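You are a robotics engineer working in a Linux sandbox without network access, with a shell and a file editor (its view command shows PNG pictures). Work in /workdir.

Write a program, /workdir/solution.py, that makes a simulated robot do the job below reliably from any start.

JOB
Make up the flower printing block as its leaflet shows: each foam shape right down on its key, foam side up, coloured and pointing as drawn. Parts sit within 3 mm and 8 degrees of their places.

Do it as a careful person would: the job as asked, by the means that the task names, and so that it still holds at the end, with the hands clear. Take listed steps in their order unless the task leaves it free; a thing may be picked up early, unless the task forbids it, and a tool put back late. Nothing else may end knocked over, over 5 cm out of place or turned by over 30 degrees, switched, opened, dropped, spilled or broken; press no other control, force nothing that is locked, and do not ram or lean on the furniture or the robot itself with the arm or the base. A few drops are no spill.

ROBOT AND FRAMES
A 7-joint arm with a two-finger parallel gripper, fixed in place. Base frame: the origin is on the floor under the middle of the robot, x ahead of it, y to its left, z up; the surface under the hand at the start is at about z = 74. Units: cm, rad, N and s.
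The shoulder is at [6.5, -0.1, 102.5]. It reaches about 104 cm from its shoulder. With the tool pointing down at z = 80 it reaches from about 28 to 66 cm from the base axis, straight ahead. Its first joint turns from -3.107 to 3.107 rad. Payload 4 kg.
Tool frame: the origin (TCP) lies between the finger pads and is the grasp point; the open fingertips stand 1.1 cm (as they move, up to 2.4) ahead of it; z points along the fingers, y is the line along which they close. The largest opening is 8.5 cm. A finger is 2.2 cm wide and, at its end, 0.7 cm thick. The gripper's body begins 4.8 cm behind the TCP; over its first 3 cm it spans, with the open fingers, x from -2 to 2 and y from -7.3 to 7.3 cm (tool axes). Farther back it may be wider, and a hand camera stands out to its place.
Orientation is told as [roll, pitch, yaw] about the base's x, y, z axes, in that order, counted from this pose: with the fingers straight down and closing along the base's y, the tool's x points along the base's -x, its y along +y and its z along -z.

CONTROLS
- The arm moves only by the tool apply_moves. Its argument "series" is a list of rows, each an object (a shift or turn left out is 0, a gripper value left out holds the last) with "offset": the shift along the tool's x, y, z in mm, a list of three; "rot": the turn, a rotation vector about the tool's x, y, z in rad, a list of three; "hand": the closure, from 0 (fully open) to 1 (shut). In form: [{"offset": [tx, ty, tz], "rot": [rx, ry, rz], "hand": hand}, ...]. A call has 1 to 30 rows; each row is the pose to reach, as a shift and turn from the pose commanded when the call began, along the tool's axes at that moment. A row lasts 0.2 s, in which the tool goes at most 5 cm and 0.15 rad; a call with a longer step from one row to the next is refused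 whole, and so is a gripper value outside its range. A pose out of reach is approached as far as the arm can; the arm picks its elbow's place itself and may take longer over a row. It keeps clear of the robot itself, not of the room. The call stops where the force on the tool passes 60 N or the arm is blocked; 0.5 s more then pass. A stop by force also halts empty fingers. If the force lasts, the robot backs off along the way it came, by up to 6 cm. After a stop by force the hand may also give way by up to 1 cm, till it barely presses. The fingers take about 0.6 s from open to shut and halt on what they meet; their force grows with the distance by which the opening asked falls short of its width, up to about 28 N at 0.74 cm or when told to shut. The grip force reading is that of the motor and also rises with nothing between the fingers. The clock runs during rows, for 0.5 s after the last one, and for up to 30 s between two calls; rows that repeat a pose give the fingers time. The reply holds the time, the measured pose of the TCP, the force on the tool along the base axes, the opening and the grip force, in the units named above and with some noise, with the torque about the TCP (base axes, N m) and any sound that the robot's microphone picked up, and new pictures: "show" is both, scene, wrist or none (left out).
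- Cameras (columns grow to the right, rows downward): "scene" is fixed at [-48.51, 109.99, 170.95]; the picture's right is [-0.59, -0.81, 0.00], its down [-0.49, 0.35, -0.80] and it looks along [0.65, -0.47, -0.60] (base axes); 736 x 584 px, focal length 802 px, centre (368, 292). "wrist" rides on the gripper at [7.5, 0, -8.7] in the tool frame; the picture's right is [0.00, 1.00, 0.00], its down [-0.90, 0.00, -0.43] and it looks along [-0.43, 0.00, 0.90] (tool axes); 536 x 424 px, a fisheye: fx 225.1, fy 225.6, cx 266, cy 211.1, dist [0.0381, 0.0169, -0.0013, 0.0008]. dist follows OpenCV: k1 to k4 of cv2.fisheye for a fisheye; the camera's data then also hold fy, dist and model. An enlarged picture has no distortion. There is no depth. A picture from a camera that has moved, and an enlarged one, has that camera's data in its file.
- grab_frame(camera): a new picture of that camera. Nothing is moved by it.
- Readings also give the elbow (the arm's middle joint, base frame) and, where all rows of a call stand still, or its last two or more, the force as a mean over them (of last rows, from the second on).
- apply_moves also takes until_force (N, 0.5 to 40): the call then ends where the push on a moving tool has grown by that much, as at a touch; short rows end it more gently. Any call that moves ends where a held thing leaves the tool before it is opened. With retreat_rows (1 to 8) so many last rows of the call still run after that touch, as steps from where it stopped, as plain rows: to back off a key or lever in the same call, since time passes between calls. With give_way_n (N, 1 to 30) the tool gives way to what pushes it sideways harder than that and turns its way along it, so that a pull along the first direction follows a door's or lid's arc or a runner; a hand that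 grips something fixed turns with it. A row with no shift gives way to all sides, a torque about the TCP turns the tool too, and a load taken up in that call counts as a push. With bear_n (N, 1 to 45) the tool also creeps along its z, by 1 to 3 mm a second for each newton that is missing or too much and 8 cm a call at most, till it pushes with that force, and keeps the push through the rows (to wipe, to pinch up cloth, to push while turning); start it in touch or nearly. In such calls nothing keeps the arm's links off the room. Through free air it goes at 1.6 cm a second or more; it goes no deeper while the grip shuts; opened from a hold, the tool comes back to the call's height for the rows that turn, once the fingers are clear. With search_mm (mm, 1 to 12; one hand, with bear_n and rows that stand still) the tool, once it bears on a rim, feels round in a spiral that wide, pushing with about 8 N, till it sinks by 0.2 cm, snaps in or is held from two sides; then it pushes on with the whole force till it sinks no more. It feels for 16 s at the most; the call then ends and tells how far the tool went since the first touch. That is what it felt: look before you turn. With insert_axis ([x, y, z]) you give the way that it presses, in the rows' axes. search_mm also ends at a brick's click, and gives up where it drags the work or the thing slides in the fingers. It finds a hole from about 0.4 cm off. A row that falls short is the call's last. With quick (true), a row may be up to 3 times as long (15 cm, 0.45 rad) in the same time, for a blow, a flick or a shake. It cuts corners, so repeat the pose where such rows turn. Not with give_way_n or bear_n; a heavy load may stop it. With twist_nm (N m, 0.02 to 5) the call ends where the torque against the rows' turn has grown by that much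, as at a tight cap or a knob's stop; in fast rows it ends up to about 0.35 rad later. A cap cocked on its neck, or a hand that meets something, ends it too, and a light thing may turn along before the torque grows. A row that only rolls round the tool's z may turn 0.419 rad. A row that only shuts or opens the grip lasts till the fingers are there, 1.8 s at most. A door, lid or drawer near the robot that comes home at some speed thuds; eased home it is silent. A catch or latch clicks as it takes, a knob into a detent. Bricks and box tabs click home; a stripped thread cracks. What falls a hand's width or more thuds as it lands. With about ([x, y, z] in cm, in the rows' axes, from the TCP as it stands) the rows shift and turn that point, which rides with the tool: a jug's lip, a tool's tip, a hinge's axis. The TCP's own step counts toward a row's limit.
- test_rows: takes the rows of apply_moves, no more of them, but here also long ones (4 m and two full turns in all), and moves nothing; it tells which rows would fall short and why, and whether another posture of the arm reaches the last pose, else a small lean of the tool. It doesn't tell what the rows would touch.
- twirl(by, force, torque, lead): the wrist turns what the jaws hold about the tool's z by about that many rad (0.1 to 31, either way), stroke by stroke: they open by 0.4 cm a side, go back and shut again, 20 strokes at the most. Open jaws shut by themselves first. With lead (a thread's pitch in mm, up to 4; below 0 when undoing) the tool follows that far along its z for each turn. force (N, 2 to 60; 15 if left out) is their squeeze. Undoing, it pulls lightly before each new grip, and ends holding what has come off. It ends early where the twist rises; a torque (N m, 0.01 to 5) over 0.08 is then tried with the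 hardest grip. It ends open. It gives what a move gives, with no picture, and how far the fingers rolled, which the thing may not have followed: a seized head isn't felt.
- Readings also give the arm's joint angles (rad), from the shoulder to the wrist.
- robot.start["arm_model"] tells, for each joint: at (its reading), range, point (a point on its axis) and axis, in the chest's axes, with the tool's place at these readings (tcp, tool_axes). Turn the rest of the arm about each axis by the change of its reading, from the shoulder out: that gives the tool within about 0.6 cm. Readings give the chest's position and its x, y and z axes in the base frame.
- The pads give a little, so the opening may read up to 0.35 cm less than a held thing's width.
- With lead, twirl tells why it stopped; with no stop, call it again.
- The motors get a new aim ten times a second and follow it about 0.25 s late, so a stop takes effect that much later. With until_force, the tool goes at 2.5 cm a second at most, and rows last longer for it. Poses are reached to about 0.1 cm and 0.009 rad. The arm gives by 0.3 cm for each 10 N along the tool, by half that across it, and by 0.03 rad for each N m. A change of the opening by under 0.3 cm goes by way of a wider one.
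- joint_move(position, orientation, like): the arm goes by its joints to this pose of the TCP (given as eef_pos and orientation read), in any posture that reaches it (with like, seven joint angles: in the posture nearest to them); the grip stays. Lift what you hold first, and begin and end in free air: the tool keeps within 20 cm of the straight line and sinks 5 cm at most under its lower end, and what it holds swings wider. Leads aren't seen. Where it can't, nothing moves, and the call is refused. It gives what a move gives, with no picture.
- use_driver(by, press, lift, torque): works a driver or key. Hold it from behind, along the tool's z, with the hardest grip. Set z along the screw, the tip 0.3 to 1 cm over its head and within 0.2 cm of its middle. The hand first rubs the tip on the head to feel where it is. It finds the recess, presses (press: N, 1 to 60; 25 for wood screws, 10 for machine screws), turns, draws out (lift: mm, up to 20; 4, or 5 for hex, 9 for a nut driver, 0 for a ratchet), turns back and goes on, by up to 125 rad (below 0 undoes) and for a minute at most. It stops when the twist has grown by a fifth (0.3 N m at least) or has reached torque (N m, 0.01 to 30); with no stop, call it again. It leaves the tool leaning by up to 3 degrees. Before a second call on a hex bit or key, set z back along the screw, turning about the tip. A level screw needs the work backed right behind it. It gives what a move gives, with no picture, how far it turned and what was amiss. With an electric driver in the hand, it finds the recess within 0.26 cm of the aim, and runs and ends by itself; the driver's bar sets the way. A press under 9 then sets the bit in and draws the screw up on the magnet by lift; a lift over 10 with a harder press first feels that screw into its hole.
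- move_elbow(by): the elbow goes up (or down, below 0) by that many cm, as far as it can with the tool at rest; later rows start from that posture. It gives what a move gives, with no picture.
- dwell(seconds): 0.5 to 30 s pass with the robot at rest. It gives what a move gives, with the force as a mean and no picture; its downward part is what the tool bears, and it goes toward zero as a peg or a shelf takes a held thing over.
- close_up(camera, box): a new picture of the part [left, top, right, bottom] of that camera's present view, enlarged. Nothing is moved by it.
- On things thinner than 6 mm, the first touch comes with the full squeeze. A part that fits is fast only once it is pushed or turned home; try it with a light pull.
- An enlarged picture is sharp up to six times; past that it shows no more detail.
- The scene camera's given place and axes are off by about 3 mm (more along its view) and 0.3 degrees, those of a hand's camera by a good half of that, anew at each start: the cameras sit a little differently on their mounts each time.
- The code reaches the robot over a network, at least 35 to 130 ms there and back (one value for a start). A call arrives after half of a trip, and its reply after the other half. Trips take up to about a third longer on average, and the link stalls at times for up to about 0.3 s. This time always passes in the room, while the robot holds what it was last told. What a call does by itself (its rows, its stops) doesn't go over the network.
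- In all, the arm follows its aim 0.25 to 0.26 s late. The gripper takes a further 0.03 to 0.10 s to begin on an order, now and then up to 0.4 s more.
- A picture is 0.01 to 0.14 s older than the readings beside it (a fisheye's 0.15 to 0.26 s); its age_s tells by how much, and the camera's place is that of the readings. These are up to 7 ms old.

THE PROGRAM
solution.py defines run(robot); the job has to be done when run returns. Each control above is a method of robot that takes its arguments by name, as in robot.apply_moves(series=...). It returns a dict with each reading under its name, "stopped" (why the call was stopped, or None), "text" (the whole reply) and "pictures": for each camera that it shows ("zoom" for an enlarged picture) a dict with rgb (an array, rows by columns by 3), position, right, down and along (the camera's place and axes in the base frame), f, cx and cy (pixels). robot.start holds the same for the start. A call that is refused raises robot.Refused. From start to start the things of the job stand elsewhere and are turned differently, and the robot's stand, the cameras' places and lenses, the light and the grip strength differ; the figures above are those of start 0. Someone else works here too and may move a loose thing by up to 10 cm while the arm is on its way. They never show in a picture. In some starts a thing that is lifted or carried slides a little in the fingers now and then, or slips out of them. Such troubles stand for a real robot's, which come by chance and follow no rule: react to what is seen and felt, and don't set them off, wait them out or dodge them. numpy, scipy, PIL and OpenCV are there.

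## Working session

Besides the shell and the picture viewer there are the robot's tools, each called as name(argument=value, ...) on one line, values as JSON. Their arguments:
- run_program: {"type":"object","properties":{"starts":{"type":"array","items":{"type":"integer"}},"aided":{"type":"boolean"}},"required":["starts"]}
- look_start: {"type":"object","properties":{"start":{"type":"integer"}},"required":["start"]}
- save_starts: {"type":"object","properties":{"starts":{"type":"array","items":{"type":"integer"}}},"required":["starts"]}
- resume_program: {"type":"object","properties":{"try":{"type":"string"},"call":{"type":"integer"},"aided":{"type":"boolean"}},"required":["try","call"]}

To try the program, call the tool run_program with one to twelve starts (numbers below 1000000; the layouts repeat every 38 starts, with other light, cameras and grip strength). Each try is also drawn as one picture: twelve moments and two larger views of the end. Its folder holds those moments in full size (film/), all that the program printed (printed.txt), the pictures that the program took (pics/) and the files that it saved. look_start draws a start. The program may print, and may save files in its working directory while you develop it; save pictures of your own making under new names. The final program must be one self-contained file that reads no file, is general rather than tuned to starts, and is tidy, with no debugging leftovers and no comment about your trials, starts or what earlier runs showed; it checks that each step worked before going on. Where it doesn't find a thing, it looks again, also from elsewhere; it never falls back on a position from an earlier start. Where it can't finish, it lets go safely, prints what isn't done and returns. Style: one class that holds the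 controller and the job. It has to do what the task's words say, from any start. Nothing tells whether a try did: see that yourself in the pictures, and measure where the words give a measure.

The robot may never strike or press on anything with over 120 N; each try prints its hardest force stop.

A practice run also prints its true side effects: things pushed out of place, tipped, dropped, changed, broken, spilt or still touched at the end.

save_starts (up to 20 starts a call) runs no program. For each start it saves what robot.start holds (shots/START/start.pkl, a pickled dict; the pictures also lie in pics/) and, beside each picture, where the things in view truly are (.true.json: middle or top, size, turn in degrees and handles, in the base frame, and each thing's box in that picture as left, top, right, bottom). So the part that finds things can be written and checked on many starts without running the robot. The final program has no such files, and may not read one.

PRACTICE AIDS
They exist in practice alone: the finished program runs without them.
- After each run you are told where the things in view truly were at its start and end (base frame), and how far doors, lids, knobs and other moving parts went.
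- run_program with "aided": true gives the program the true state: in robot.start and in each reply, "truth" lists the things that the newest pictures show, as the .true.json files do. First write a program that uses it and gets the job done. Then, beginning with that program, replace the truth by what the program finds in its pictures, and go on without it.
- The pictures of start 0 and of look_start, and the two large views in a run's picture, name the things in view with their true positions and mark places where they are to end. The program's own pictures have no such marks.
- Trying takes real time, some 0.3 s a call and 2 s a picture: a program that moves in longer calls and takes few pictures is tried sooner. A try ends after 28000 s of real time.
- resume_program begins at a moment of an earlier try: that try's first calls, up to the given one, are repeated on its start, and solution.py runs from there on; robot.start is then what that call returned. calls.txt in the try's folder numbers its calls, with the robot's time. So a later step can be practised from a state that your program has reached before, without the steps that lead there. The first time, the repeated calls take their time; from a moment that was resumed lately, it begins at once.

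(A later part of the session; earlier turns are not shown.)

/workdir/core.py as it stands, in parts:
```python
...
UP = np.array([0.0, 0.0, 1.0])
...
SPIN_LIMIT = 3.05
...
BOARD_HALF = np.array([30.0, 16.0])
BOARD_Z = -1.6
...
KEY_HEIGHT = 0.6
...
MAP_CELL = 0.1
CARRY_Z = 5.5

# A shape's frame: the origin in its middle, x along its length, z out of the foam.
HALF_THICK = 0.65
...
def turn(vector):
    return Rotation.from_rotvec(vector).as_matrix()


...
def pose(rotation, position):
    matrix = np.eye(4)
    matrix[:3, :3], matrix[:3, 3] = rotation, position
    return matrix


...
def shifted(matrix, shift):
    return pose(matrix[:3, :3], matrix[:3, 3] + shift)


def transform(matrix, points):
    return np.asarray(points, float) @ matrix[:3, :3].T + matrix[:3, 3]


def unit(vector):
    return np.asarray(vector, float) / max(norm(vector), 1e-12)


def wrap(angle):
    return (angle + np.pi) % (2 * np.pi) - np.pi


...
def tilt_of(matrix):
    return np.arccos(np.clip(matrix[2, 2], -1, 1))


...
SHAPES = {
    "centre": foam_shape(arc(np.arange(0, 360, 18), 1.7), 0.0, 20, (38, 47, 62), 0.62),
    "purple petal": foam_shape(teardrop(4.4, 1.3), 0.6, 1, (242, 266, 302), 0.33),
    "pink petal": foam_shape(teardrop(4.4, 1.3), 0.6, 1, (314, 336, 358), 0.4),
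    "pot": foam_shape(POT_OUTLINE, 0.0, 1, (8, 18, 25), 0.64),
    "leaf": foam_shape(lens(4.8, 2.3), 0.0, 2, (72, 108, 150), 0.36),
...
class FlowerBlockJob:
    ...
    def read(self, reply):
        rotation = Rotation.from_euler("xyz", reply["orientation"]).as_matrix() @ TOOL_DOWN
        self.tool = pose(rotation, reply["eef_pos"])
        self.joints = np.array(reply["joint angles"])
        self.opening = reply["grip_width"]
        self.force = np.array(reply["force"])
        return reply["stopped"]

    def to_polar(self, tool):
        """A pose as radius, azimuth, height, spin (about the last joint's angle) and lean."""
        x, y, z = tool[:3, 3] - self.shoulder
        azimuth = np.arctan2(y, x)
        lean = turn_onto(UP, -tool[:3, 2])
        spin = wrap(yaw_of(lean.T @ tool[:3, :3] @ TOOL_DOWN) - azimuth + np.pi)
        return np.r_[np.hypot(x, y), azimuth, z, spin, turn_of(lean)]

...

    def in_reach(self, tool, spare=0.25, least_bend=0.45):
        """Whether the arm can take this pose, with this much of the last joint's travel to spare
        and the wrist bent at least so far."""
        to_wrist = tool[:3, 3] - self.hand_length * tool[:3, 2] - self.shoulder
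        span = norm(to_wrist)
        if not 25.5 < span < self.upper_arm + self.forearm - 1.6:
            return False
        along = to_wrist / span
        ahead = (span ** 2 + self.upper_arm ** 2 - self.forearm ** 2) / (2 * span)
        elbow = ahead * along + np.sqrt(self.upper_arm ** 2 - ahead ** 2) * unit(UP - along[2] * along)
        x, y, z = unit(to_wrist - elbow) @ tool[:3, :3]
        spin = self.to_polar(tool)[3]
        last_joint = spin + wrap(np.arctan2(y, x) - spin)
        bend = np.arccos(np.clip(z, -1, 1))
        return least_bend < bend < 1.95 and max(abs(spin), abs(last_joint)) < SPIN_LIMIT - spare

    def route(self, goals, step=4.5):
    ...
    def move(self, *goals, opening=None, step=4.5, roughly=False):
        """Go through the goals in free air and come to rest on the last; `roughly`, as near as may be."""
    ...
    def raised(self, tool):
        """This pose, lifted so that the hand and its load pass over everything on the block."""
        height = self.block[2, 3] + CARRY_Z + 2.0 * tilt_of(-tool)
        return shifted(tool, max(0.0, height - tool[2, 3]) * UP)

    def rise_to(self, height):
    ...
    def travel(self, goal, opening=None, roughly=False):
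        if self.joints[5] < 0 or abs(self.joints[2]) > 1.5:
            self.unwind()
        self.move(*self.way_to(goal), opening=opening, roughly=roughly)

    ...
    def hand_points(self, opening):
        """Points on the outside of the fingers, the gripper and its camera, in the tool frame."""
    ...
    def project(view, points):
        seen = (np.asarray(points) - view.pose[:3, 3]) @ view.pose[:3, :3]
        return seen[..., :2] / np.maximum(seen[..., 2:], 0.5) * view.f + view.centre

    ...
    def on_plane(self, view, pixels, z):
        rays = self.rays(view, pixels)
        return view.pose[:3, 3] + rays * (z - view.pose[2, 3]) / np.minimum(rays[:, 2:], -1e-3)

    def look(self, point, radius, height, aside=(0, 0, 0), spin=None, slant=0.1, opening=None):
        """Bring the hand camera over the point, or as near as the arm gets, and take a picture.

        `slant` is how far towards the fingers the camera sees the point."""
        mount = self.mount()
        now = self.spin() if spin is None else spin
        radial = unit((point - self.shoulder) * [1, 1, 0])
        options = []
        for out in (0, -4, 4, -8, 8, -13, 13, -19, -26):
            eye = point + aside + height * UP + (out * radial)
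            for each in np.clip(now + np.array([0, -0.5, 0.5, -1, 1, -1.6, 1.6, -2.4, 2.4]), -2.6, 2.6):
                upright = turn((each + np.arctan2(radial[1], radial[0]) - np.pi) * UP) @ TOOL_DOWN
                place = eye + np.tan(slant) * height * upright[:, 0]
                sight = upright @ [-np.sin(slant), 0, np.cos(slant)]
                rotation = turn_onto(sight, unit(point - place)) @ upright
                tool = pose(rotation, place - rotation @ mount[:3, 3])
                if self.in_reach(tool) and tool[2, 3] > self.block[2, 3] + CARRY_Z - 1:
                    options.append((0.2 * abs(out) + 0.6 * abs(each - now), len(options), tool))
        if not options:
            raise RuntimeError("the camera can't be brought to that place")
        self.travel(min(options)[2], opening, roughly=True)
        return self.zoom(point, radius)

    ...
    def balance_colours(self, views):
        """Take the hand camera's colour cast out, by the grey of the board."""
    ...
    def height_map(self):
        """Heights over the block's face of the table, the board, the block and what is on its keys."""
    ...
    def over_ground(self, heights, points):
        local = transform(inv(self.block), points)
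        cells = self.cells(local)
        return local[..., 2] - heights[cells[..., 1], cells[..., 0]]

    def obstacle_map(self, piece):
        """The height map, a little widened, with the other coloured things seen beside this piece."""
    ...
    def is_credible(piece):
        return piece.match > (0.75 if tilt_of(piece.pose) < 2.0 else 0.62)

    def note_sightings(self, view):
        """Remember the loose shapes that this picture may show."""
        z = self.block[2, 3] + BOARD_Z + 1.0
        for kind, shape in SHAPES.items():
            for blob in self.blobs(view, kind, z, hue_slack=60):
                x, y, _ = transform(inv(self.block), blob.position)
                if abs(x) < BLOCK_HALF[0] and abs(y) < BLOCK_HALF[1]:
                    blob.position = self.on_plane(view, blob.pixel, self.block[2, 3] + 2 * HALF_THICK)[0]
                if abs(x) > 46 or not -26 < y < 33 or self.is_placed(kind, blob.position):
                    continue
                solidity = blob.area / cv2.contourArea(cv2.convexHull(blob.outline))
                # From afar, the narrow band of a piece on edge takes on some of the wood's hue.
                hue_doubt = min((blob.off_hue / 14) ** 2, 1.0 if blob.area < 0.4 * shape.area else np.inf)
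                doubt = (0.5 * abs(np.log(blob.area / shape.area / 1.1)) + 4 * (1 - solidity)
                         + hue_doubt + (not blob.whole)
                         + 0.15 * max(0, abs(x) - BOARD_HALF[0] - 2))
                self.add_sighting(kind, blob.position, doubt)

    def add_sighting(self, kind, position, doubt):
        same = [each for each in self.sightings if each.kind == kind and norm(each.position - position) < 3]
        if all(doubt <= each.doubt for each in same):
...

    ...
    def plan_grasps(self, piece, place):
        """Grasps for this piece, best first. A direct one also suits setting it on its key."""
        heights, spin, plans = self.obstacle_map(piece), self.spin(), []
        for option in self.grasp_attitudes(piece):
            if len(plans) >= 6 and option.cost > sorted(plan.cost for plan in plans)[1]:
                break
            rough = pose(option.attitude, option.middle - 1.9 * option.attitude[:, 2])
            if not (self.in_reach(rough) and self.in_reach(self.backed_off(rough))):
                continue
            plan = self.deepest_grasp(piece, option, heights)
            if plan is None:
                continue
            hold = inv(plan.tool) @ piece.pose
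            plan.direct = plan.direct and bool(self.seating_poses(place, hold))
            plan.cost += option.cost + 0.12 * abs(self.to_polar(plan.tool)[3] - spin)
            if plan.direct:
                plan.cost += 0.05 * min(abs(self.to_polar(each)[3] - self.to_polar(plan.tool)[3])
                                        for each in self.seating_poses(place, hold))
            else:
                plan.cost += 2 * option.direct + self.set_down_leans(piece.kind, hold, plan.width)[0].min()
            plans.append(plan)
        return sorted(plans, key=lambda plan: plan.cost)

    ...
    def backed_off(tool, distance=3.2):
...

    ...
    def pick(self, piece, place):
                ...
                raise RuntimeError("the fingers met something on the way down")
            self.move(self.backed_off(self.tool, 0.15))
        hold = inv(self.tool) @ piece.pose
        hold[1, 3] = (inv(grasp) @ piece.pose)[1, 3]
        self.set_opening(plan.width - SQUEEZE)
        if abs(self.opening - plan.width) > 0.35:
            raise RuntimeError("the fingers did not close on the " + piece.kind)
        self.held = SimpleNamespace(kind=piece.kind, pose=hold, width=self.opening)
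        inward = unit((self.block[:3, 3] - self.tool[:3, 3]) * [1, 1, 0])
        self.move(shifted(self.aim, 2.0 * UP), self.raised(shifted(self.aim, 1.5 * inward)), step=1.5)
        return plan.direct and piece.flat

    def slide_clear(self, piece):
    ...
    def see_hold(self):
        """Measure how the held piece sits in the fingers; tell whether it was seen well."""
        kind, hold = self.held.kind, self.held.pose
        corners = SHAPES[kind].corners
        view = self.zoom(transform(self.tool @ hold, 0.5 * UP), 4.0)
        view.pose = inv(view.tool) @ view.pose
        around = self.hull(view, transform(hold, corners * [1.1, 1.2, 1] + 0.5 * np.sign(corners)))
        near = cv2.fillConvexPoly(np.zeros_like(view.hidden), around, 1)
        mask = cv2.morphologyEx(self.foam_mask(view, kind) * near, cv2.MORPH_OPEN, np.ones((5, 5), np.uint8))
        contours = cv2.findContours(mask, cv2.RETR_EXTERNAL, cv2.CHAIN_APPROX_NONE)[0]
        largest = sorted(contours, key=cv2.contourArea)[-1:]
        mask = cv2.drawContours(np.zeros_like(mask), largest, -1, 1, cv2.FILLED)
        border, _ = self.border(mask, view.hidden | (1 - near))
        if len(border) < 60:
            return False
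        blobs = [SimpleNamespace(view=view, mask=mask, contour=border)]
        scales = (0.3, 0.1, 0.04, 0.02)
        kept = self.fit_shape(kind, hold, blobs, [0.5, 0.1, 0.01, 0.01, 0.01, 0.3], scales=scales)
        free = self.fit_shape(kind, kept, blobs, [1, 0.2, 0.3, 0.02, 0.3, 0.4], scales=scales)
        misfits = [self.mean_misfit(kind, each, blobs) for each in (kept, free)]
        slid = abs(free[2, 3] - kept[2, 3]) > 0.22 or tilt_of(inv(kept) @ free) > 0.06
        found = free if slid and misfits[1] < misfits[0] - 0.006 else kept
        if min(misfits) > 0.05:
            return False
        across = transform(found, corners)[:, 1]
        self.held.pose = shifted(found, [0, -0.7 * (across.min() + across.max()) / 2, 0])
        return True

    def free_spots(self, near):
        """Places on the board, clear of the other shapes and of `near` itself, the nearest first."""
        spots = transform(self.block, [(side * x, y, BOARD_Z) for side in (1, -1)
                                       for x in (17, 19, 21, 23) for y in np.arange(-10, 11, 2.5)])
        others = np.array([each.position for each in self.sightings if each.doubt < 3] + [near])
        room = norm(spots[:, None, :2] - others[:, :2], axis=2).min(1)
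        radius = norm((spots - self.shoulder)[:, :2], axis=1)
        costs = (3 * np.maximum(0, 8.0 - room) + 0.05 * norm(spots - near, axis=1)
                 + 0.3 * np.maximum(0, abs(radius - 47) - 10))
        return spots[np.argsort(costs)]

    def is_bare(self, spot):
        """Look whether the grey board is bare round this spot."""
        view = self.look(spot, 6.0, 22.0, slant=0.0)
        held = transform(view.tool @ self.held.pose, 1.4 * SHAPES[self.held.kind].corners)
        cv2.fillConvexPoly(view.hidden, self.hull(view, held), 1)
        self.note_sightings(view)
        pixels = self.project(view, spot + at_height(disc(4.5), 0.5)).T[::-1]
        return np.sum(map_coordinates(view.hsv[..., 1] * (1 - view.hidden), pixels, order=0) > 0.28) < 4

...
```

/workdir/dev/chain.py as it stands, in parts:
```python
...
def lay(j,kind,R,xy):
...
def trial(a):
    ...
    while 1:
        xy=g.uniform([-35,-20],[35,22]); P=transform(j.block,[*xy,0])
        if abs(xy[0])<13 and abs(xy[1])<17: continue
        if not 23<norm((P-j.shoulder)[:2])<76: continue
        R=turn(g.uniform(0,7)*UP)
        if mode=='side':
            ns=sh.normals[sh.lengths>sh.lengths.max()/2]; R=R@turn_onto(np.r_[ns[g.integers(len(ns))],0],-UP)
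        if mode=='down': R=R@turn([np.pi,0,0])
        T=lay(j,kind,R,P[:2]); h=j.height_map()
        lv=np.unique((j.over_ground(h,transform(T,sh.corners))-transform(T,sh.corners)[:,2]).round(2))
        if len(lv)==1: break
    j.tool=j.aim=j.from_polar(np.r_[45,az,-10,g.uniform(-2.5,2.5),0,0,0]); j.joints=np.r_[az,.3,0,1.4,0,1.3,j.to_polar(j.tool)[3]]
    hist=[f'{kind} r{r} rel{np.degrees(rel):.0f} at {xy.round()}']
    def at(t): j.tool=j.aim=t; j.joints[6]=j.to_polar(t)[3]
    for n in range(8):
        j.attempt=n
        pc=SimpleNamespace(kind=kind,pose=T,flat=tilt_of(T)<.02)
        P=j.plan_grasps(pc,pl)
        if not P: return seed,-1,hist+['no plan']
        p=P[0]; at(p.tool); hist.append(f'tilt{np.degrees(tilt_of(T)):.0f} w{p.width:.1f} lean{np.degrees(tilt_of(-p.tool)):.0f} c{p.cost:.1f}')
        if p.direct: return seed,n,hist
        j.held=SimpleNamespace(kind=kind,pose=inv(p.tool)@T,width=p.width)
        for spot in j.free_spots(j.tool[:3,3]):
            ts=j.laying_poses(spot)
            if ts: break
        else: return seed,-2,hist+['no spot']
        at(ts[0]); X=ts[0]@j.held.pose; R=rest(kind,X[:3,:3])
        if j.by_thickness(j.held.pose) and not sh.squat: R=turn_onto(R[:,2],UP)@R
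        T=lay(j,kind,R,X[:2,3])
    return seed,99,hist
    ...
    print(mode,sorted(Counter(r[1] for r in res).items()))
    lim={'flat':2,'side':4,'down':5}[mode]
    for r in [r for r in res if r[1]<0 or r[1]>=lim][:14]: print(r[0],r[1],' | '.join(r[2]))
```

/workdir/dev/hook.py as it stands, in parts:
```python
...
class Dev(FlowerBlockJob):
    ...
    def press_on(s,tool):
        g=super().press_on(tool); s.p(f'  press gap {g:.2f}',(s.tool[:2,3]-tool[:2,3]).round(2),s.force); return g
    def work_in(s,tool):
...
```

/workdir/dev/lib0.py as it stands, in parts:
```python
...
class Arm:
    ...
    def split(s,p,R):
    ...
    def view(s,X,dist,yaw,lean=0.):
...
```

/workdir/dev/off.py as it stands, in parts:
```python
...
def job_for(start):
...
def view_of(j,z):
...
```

View /tmp/a.png

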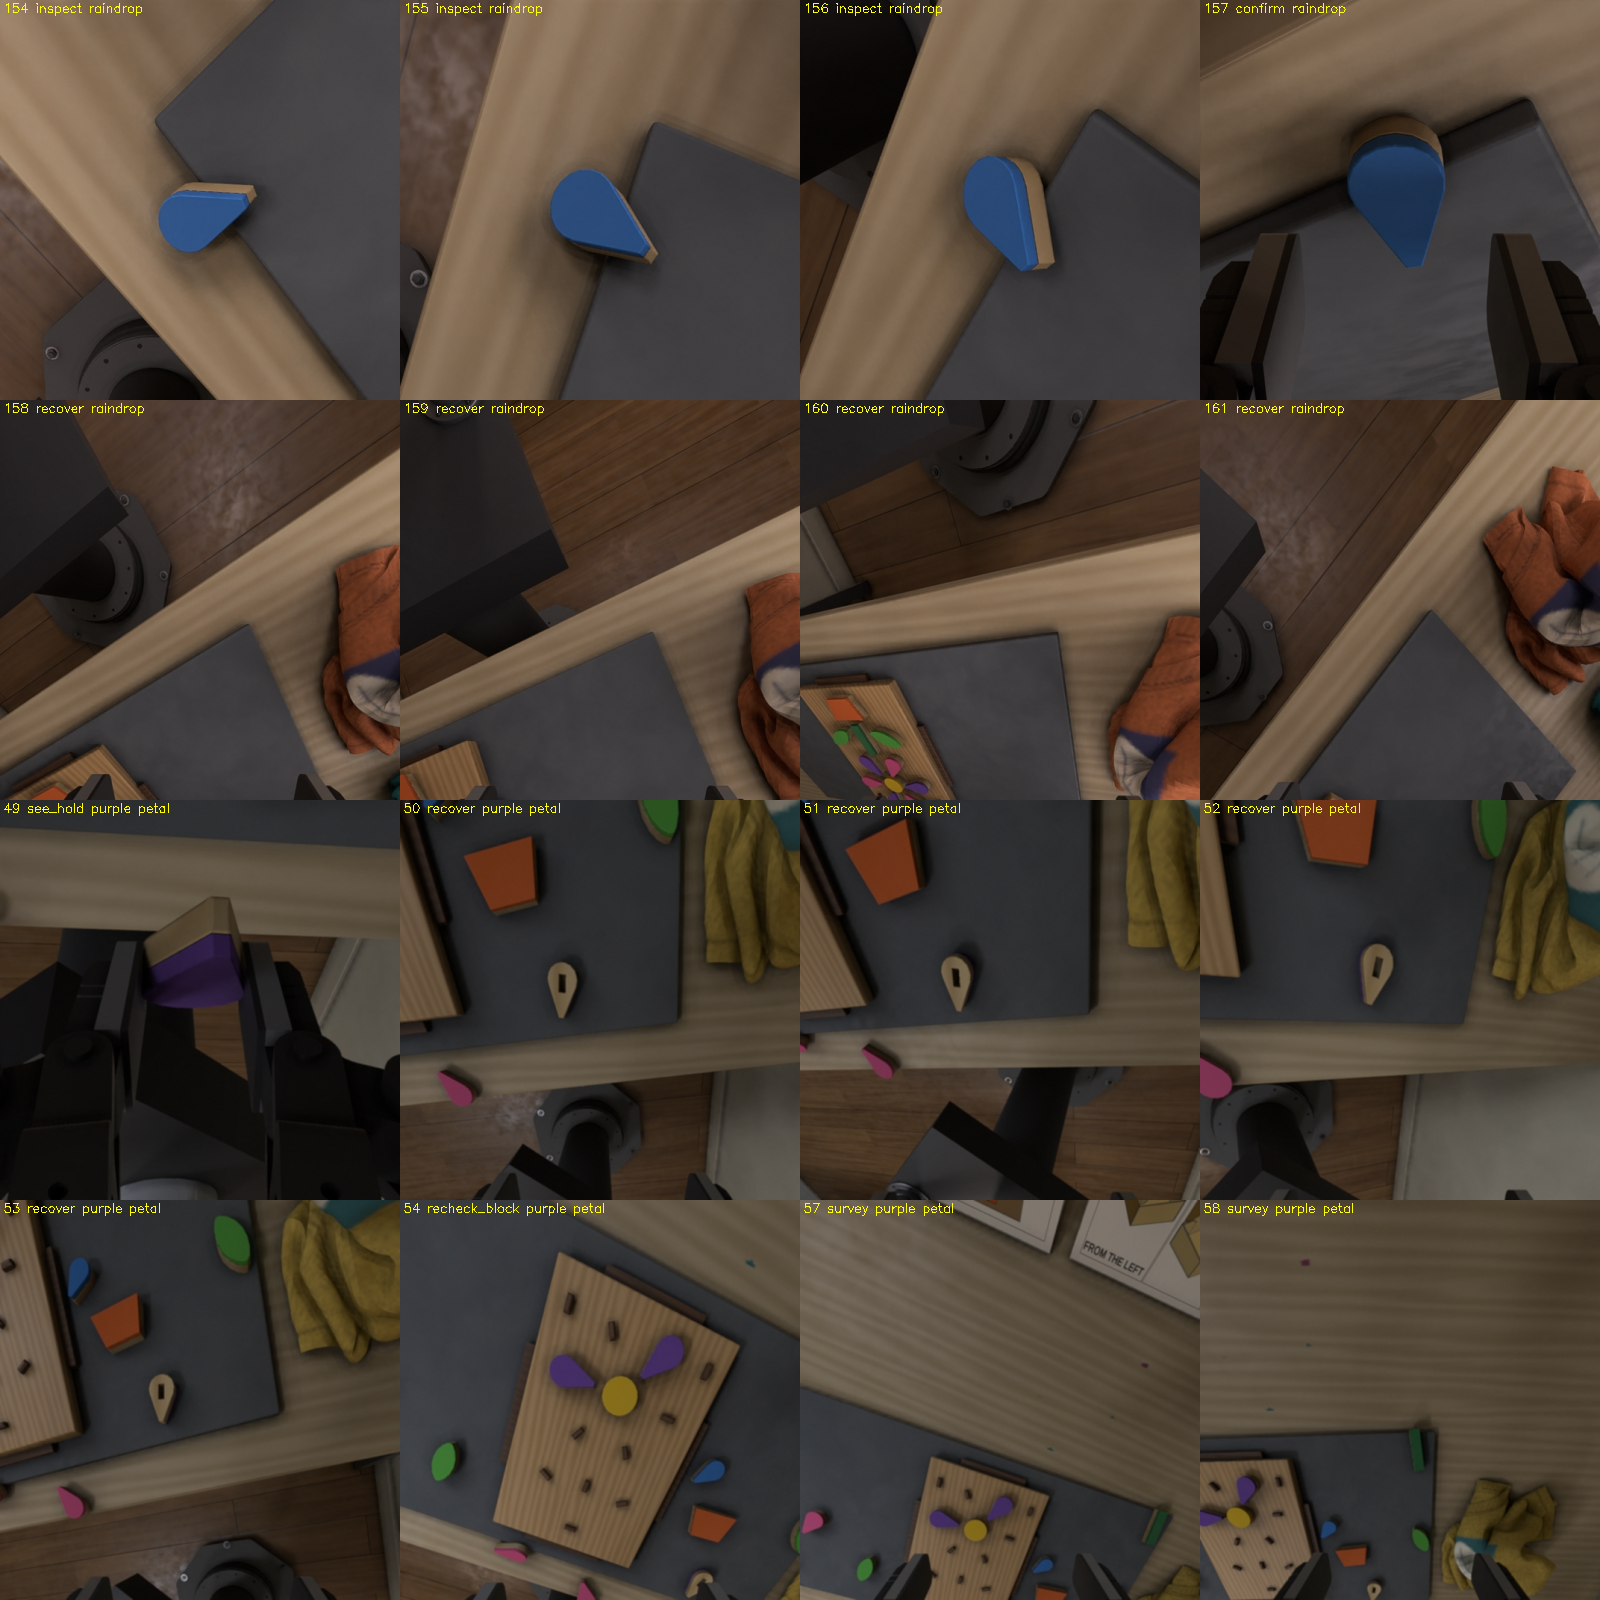

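```bash
cd /workdir && grep -h -B2 -A1 "SEARCH" runs/028_*/out.txt | grep "press\|SEARCH" | sed 's/\[[0-9]*s c[0-9]*\] *//; s/\] \[.*//' | paste -sd' ' | sed 's/SEARCH/>/g; s/press gap/\n/g' | paste -sd'|' | cut -c1-1500; sed -n '5,24p' runs/028_start43/out.txt | cut -c1-90 | sed 's/\] \[.*//' | paste -sd'|'; grep -B8 -A8 "FAILED leaf" runs/028_start43/out.txt | cut -c1-120; grep -h test_rows runs/028_start65/out.txt | cut -c60-150 | head -3; cat > /tmp/t6.py <<'E'
import sys,pickle,glob; sys.path.insert(0,'/workdir/dev')
from off import *
self=j=job_for(7)
for d in sorted(glob.glob('runs/028*')):
    L=pickle.load(open(d+'/log.pkl','rb')); out=[]
    for i,z in enumerate(L[1:],1):
        tool=z['tool']; to_wrist = tool[:3, 3] - self.hand_length * tool[:3, 2] - self.shoulder
        span = norm(to_wrist); along = to_wrist / span
        ahead = (span ** 2 + self.upper_arm ** 2 - self.forearm ** 2) / (2 * span)
        elbow = ahead * along + np.sqrt(max(0,self.upper_arm ** 2 - ahead ** 2)) * unit(UP - along[2] * along)
        x, y, zz = unit(to_wrist - elbow) @ tool[:3, :3]
        tw=wrap(np.arctan2(y,x)-self.to_polar(tool)[3])
        if abs(tw)>1.1: out.append(f"{i}:{z['tag'][:4]} tw{tw:.1f} b{np.arccos(zz):.2f} s{span:.0f}")
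    print(d[-2:],out)
E
python /tmp/t6.py
```

```text
| 0.57 [0.05 0.06 > gap -0.11 [-0.06 -0.07 | 0.42 [0.01 0.01 > gap -0.00 [0.02 0.02 | 0.30 [-0.04 -0.   > gap -0.15 [0.02 0.07 | 0.38 [0.06 0.01 > gap -0.04 [ 0.05 -0.01 | 0.39 [-0.01 -0.02 > gap -0.05 [0.02 0.02 | 0.53 [0.01 0.04 > gap -0.08 [-0.06 -0.06 | 0.38 [0.03 0.06 > gap -0.06 [-0.04  0.05 | 0.54 [-0.06 -0.04 | 0.34 [-0.01 -0.01 > gap -0.03 [-0.06  0.07 | 0.59 [0.06 0.08 > gap 0.00 [-0.3   0.26 | 0.47 [0.04 0.06 > gap 0.00 [-0.04  0.05 | 0.34 [0.01 0.06 > gap -0.05 [0.02 0.04 | 0.41 [ 0.   -0.05 > gap -0.04 [0.03 0.01 | 0.55 [0.01 0.04 | 0.39 [0.03 0.01 > gap -0.01 [ 0.01 -0.01 | 0.36 [-0.06  0.03 > gap -0.03 [-0.01  0.07 | 0.46 [0.   0.03 > gap -0.03 [0.01 0.   | 0.45 [ 0.03 -0.02 > gap -0.01 [-0.02 -0.02 | 0.58 [0.04 0.17 > gap -0.04 [-0.11 -0.17 | 0.41 [0.08 0.01 > gap -0.02 [-0.01 -0.01 | 0.52 [ 0.15 -0.07 > gap -0.19 [0.07 0.22
[64s c45]   plan n6 cost 1.02 w 3.36 open 4.8 direct True lean 8 cpu 0.1|[75s c54]   hold True [0.01 0.   0.  |[80s c56]   press gap 0.57 [ 0.07 -0.01|[84s c58]   press gap 0.60 [0.01 0.08|[88s c60]   press gap 0.61 [-0.1  -0.07|[92s c62]   press gap 0.61 [-0.01  0.06|[96s c64]   press gap 0.60 [ 0.08 -0.02|[99s c66]   press gap 0.60 [-0.09  0.03|[103s c68]   press gap 0.59 [-0.01 -0.02|[107s c70]   press gap 0.63 [ 0.1  -0.03|[110s c72]   press gap 0.91 [-0.02 -0.03|[113s c74]   press gap 0.83 [-0.07  0.05|[121s c76]   press gap 0.92 [0.07 0.07|[122s c77]   NOT SEATED centre|[124s c79]   bare True [-17. -10.] pic 25|[132s c85]   set down, lean 4|[137s c89] inspect centre [-16.8 -10.3  -0.9] tilt 0 flat True match 0.99 pic 27 |[148s c98]   hold True [-0.01  0.    0.  |[154s c100]   press gap 0.52 [0.08 0.01|[158s c102]   press gap 0.54 [ 0.01 -0.01
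[530s c358] inspect leaf [27.6  6.3 -1. ] tilt 0 flat True match 0.96 pic 100 
[543s c367]   hold True [-0.03  0.01  0.  ] [0.  0.2 0.8] pic 104 
[548s c369]   press gap 0.42 [0.01 0.01] [-0.2 -0.7  0.9]
[550s c370]   SEARCH gap -0.00 [0.02 0.02] [-1.8 -3.2  6.6]
[561s c379]   check leaf [0.036, 0.041, -0.181, 0.01, 0.017] pic 105
[570s c385] inspect leaf [ -9.8 -19.   -1.9] tilt 0 flat True match 0.96 pic 108 
[584s c394]   hold True [-0.16  0.01  0.23] [ 0.1 -2.1  0.4] pic 112 
[589s c396]   press gap 0.25 [-0.04  0.15] [ 0.2 -0.5 -0.6]
[601s c405]   CHECK FAILED leaf [0.469, -0.046, 0.454, 0.034, 0.047] pic 113
[608s c411] inspect leaf [-4.9 -4.9  1. ] tilt 11 flat False match 0.98 pic 116 
[608s c411]   plan n22 cost 2.27 w 2.28 open 3.7 direct False lean 8 cpu 0.2
[612s c414]   confirm tilt 11 flat False match 0.98 
[618s c419]   hold True [-0.    0.01  0.  ] [ 0.   0.1 -0.2] pic 120 
[620s c421]   bare True [-17.  -5.] pic 121
[629s c427]   set down, lean 4
[630s c429] inspect leaf [-16.9  -4.9  -0.9] tilt 0 flat True match 0.99 pic 122 
[641s c438]   hold True [0.02 0.01 0.  ] [0.  0.3 0.4] pic 124 
nt 6, 7 at its end (1 is at the shoulder); short by 0.1 cm and 0.349 rad; another posture o
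, 7 at its end (1 is at the shoulder); short by 0.2 cm and 0.244 rad; another posture of th
nt 6, 7 at its end (1 is at the shoulder); short by 0.1 cm and 0.297 rad; another posture o
41 ['130:conf tw-1.5 b0.48 s39', '131:see_ tw-1.3 b0.49 s40']
43 []
44 []
53 ['128:conf tw1.2 b0.79 s43', '129:see_ tw1.2 b0.81 s42']
54 ['152:insp tw-1.8 b0.62 s28', '153:insp tw-1.8 b0.40 s25']
55 ['125:conf tw2.0 b0.61 s26', '126:see_ tw1.9 b0.64 s26', '157:conf tw-2.2 b0.65 s26']
56 []
57 ['49:conf tw1.6 b0.50 s31', '50:see_ tw1.4 b0.52 s32', '110:insp tw1.2 b0.60 s28']
58 []
61 []
64 []
65 []
```

```bash
cd /workdir && python - <<'E'
s=open('core.py').read()
def rep(a,b):
    global s
    assert s.count(a)==1,(s.count(a),a)
    s=s.replace(a,b)
# wrist twist
rep('''    def in_reach(self, tool, spare=0.25, least_bend=0.45):
        """Whether the arm can take this pose, with this much of the last joint's travel to spare
        and the wrist bent at least so far."""
''','''    def in_reach(self, tool, spare=0.25, least_bend=0.45, most_twist=1.15):
        """Whether the arm can take this pose, with this much of the last joint's travel to spare, the
        wrist bent at least so far, and its bend turned at most so far from the usual direction."""
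''')
rep('''        last_joint = spin + wrap(np.arctan2(y, x) - spin)
        bend = np.arccos(np.clip(z, -1, 1))
        return least_bend < bend < 1.95 and max(abs(spin), abs(last_joint)) < SPIN_LIMIT - spare
''','''        bend, twist = np.arccos(np.clip(z, -1, 1)), wrap(np.arctan2(y, x) - spin)
        return (least_bend < bend < 1.95 and abs(twist) < most_twist
                and max(abs(spin), abs(spin + twist)) < SPIN_LIMIT - spare)
''')
rep('''            if not (self.in_reach(rough) and self.in_reach(self.backed_off(rough))):
''','''            if not all(self.in_reach(each, most_twist=np.pi) for each in (rough, self.backed_off(rough))):
''')
rep('''            plan.cost += option.cost + 0.12 * abs(self.to_polar(plan.tool)[3] - spin)
''','''            plan.cost += option.cost + 0.12 * abs(self.to_polar(plan.tool)[3] - spin)
            plan.cost += 2.0 * (not self.in_reach(rough))
''')
# carry heights
rep('''        height = self.block[2, 3] + CARRY_Z + 2.0 * tilt_of(-tool)
        return shifted(tool, max(0.0, height - tool[2, 3]) * UP)
''','''        rise = self.block[2, 3] + CARRY_Z + 2.0 * tilt_of(-tool) - tool[2, 3]
        if self.held:
            lowest = transform(tool @ self.held.pose, SHAPES[self.held.kind].corners)[:, 2].min()
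            rise = max(rise, self.block[2, 3] + 2 * HALF_THICK + 1.2 - lowest)
        return shifted(tool, max(0.0, rise) * UP)
''')
rep("self.travel(min(options)[2], opening, roughly=True)","self.travel(self.raised(min(options)[2]), opening, roughly=True)")
rep("view = self.look(spot, 6.0, 22.0, slant=0.0)","view = self.look(spot, 6.0, 17.0, slant=0.0)")
rep('''        inward = unit((self.block[:3, 3] - self.tool[:3, 3]) * [1, 1, 0])
        self.move(shifted(self.aim, 2.0 * UP), self.raised(shifted(self.aim, 1.5 * inward)), step=1.5)
        return plan.direct and piece.flat
''','''        self.lift(self.obstacle_map(piece))
        return plan.direct and piece.flat

    def lift(self, heights):
        """Lift the held piece. Near the table's edge it first goes inward, only just clear of things."""
        load = np.vstack([transform(self.held.pose, SHAPES[self.held.kind].corners),
                          self.hand_points(self.opening)])
        to_go = max(0.0, SAFE_Y - transform(inv(self.block), self.aim[:3, 3])[1])
        path, rise = [], 0.0
        for distance in np.arange(0.0, to_go + 0.5):
            tool = shifted(self.aim, distance * self.block[:3, 1])
            ahead = transform(tool, load) + np.arange(3)[:, None, None] * self.block[:3, 1]
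            ground = heights if distance < 2 else np.maximum(heights, BOARD_Z + 2 * HALF_THICK)
            rise = max(rise, 0.7 - self.over_ground(ground, ahead).min())
            path.append(shifted(tool, rise * UP))
        self.move(*path, self.raised(path[-1]), step=1.5)
''')
rep('''CARRY_Z = 5.5
''','''CARRY_Z = 5.5
SAFE_Y = -8.0
''')
rep('''                 + 0.3 * np.maximum(0, abs(radius - 47) - 10))
''','''                 + 0.3 * np.maximum(0, abs(radius - 47) - 10)
                 + 0.2 * np.maximum(0, -2 - transform(inv(self.block), spots)[:, 1]))
''')
rep("abs(free[2, 3] - kept[2, 3]) > 0.22","abs(free[2, 3] - kept[2, 3]) > 0.3")
# pockets
rep('''    def note_sightings(self, view):
        """Remember the loose shapes that this picture may show."""
        z = self.block[2, 3] + BOARD_Z + 1.0
''','''    def pockets(self, view, z):
        """Where a dark slot shows in light wood, and is no key: the backs of pieces that lie foam down."""
        def ball(width):
            size = int(width * view.f / (view.pose[2, 3] - z)) | 1
            return cv2.getStructuringElement(cv2.MORPH_ELLIPSE, (max(size, 3),) * 2)

        hue, saturation, light = cv2.split(view.hsv)
        wooden = (20 < hue) & (hue < 50) & (0.2 < saturation) & (saturation < 0.58) & (view.hidden == 0)
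        dark = (light < 0.65 * cv2.morphologyEx(light, cv2.MORPH_CLOSE, ball(1.1))).astype(np.uint8)
        keys = transform(self.block, [place.key[:3, 3] for place in self.places])
        for contour in cv2.findContours(dark, cv2.RETR_EXTERNAL, cv2.CHAIN_APPROX_NONE)[0]:
            middle, sides, _ = cv2.minAreaRect(self.on_plane(view, contour[:, 0], z)[:, :2].astype("float32"))
            on_face = self.on_plane(view, contour[:, 0].mean(0), self.block[2, 3] + KEY_HEIGHT / 2)
            if 0.9 < max(sides) < 1.9 and 0.3 < min(sides) < 0.9 and norm(keys - on_face, axis=1).min() > 1.2:
                patch = cv2.drawContours(np.zeros_like(dark), [contour], 0, 1, cv2.FILLED)
                if wooden[cv2.dilate(patch, ball(0.6)) > patch].mean() > 0.85:
                    yield np.r_[middle, z]

    def note_sightings(self, view):
        """Remember the loose shapes that this picture may show."""
        z = self.block[2, 3] + BOARD_Z + 1.0
        for position in self.pockets(view, z):
            x, y, _ = transform(inv(self.block), position)
            for kind in SHAPES if abs(x) < 36 and -22 < y < 28 else ():
                self.add_sighting(kind, position, 1.8)
''')
open('core.py','w').write(s)
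E
awk 'length>110{print FILENAME": "FNR}' core.py; cat > /tmp/t7.py <<'E'
import sys,pickle,glob,time; sys.path.insert(0,'/workdir/dev')
from off import *
cells=[]
for d in sorted(glob.glob('runs/028*')):
    L=pickle.load(open(d+'/log.pkl','rb')); j=job_for(7); out=[]; n=0; t=0
    V=[view_of(j,L[i]) for i in range(3,14)]; j.block=L[16]['block']; j.balance_colours(V)
    for i,z in enumerate(L):
        if z['tag'].split()[0] in('survey','recover','is_bare','find'):
            v=view_of(j,z); n+=1; t0=time.process_time(); P=list(j.pockets(v,j.block[2,3]-.6)); t=max(t,time.process_time()-t0)
            for p in P:
                x,y,_=transform(inv(j.block),p)
                if abs(x)<36 and -22<y<28:
                    out.append((i,round(x),round(y)))
                    c=j.project(v,p); r=3*v.f/norm(p-v.pose[:3,3])
                    im=cv2.resize(cv2.getRectSubPix(np.clip(v.rgb*1.4,0,255).astype(np.uint8)[...,::-1].copy(),(int(2*r),int(2*r)),tuple(map(float,c))),(100,100)); cv2.putText(im,f'{d[-2:]}:{i}',(2,10),0,.35,(0,255,255)); cells.append(im)
    print(d[-2:],n,round(t,2),len(out),out[:9])
cells=cells[:120]
while len(cells)%12: cells.append(cells[0]*0)
cv2.imwrite('/tmp/a.png',np.vstack([np.hstack(cells[i:i+12]) for i in range(0,len(cells),12)]))
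E
python /tmp/t7.py
```

```text
41 9 0.04 1 [(18, 25, -21)]
43 10 0.04 0 []
44 10 0.04 0 []
53 17 0.04 1 [(16, -33, -12)]
54 40 0.04 16 [(50, 19, -11), (51, 19, -12), (52, 19, -12), (53, 19, -11), (58, 19, -12), (59, 19, -12), (60, 19, -12), (70, 19, -12), (71, 19, -12)]
55 59 0.04 1 [(175, -9, -22)]
56 9 0.04 1 [(18, -1, -20)]
57 12 0.04 0 []
58 10 0.04 0 []
61 12 0.04 0 []
64 11 0.04 0 []
65 15 0.04 1 [(18, 10, -17)]
```

View /tmp/a.png

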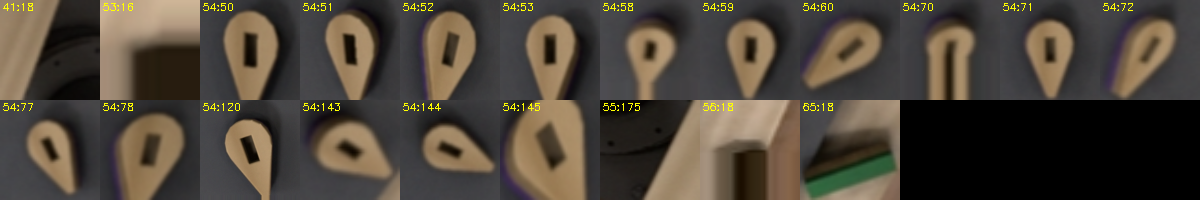

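```bash
cd /workdir && sed -i 's/else 0.62)/else 0.55)/' core.py && python - <<'E'
s=open('dev/chain.py').read()
s=s.replace('''        T=lay(j,kind,R,P[:2]); h=j.height_map()
''','''        if mode=='edge':
            ax,sg=[(1,-1),(1,-1),(1,1),(0,1),(0,-1)][g.integers(5)]; xy[ax]=sg*BOARD_HALF[ax]
            if abs(xy[1-ax])>BOARD_HALF[1-ax]-2: continue
            o=sg*j.block[:3,ax]; E=transform(j.block,[*xy,BOARD_Z]); th=np.radians(g.uniform(12,38))
            if norm((E-j.shoulder)[:2])<23 or (abs(xy[0])<8 and ax==1 and th<.4): continue
            R=turn(th*np.cross(UP,o))@R; C=sh.corners@R.T; lo=C[C[:,2].argmin()]
            T=pose(R,E+o*.9/np.tan(th)-.9*UP-lo)
            if not -.2>(T[:3,3]-E)@o-1.2 or (T[:3,3]-E)@o<0: continue
            break
        T=lay(j,kind,R,P[:2]); h=j.height_map()
''').replace("'down':5}","'down':5,'edge':3}")
s=s.replace('''        if p.direct: return seed,n,hist
        j.held=SimpleNamespace(kind=kind,pose=inv(p.tool)@T,width=p.width)
''','''        j.held=SimpleNamespace(kind=kind,pose=inv(p.tool)@T,width=p.width); j.opening=p.width
        j.move=lambda *a,**k: hist.append('rise '+str([round(float(x[2,3]-p.tool[2,3]),1) for x in a])) if n==0 and seed<3 else 0
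        j.lift(j.obstacle_map(pc))
        if not j.in_reach(p.tool,.1,.3): hist.append('TWIST')
        if p.direct: return seed,n,hist
''').replace("        j.attempt=n\n","        j.attempt=n; j.held=None\n")
s=s.replace("    lim={","    print('twisted',sum('TWIST' in r[2] for r in res),[h for r in res[:3] for h in r[2] if 'rise' in h])\n    lim={")
open('dev/chain.py','w').write(s)
E
export OMP_NUM_THREADS=1 OPENBLAS_NUM_THREADS=1; python dev/chain.py edge 150; python dev/chain.py flat 300;  python dev/chain.py side 60; python dev/chain.py side 60 stem; python dev/chain.py down 60
```

```text
edge [(-1, 2), (1, 148)]
twisted 1 ['rise [0.9, 5.5]', 'rise [2.0, 2.2, 2.9, 3.2, 3.2, 3.8, 3.8, 3.8, 3.8, 5.0]', 'rise [0.8, 5.3]']
7 -1 leaf r62.0 rel-86 at [-17.  16.] | no plan
86 -1 leaf r62.0 rel-125 at [-16.  16.] | no plan
flat [(0, 261), (1, 39)]
twisted 1 ['rise [0.7, 5.5]', 'rise [0.7, 4.5]', 'rise [0.7, 0.7, 2.0, 2.0, 4.5]']
side [(1, 57), (2, 3)]
twisted 0 ['rise [1.6, 1.6, 2.9, 2.9, 2.9, 2.9, 2.9, 2.9, 2.9, 2.9, 2.9, 2.9, 5.0]', 'rise [0.7, 5.0]', 'rise [0.7, 0.7, 2.0, 2.0, 4.1]']
side [(1, 41), (2, 17), (3, 2)]
twisted 1 ['rise [0.7, 5.2]', 'rise [0.7, 5.5]', 'rise [0.7, 0.7, 2.0, 2.0, 2.0, 5.9]']
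down [(1, 6), (2, 52), (3, 2)]
twisted 1 ['rise [0.7, 6.0]', 'rise [0.7, 5.2]', 'rise [0.7, 0.7, 2.0, 2.0, 5.2]']
```

```bash
cd /workdir && cat core.py dev/hook.py > solution.py && python -c "import solution" && cp core.py dev/core_v8.py; rm -f runs/026*/log.pkl runs/027*/log.pkl; df -h /workdir | tail -1
```

```text
/dev/vda        252G  3.9G   78G   5% /
```

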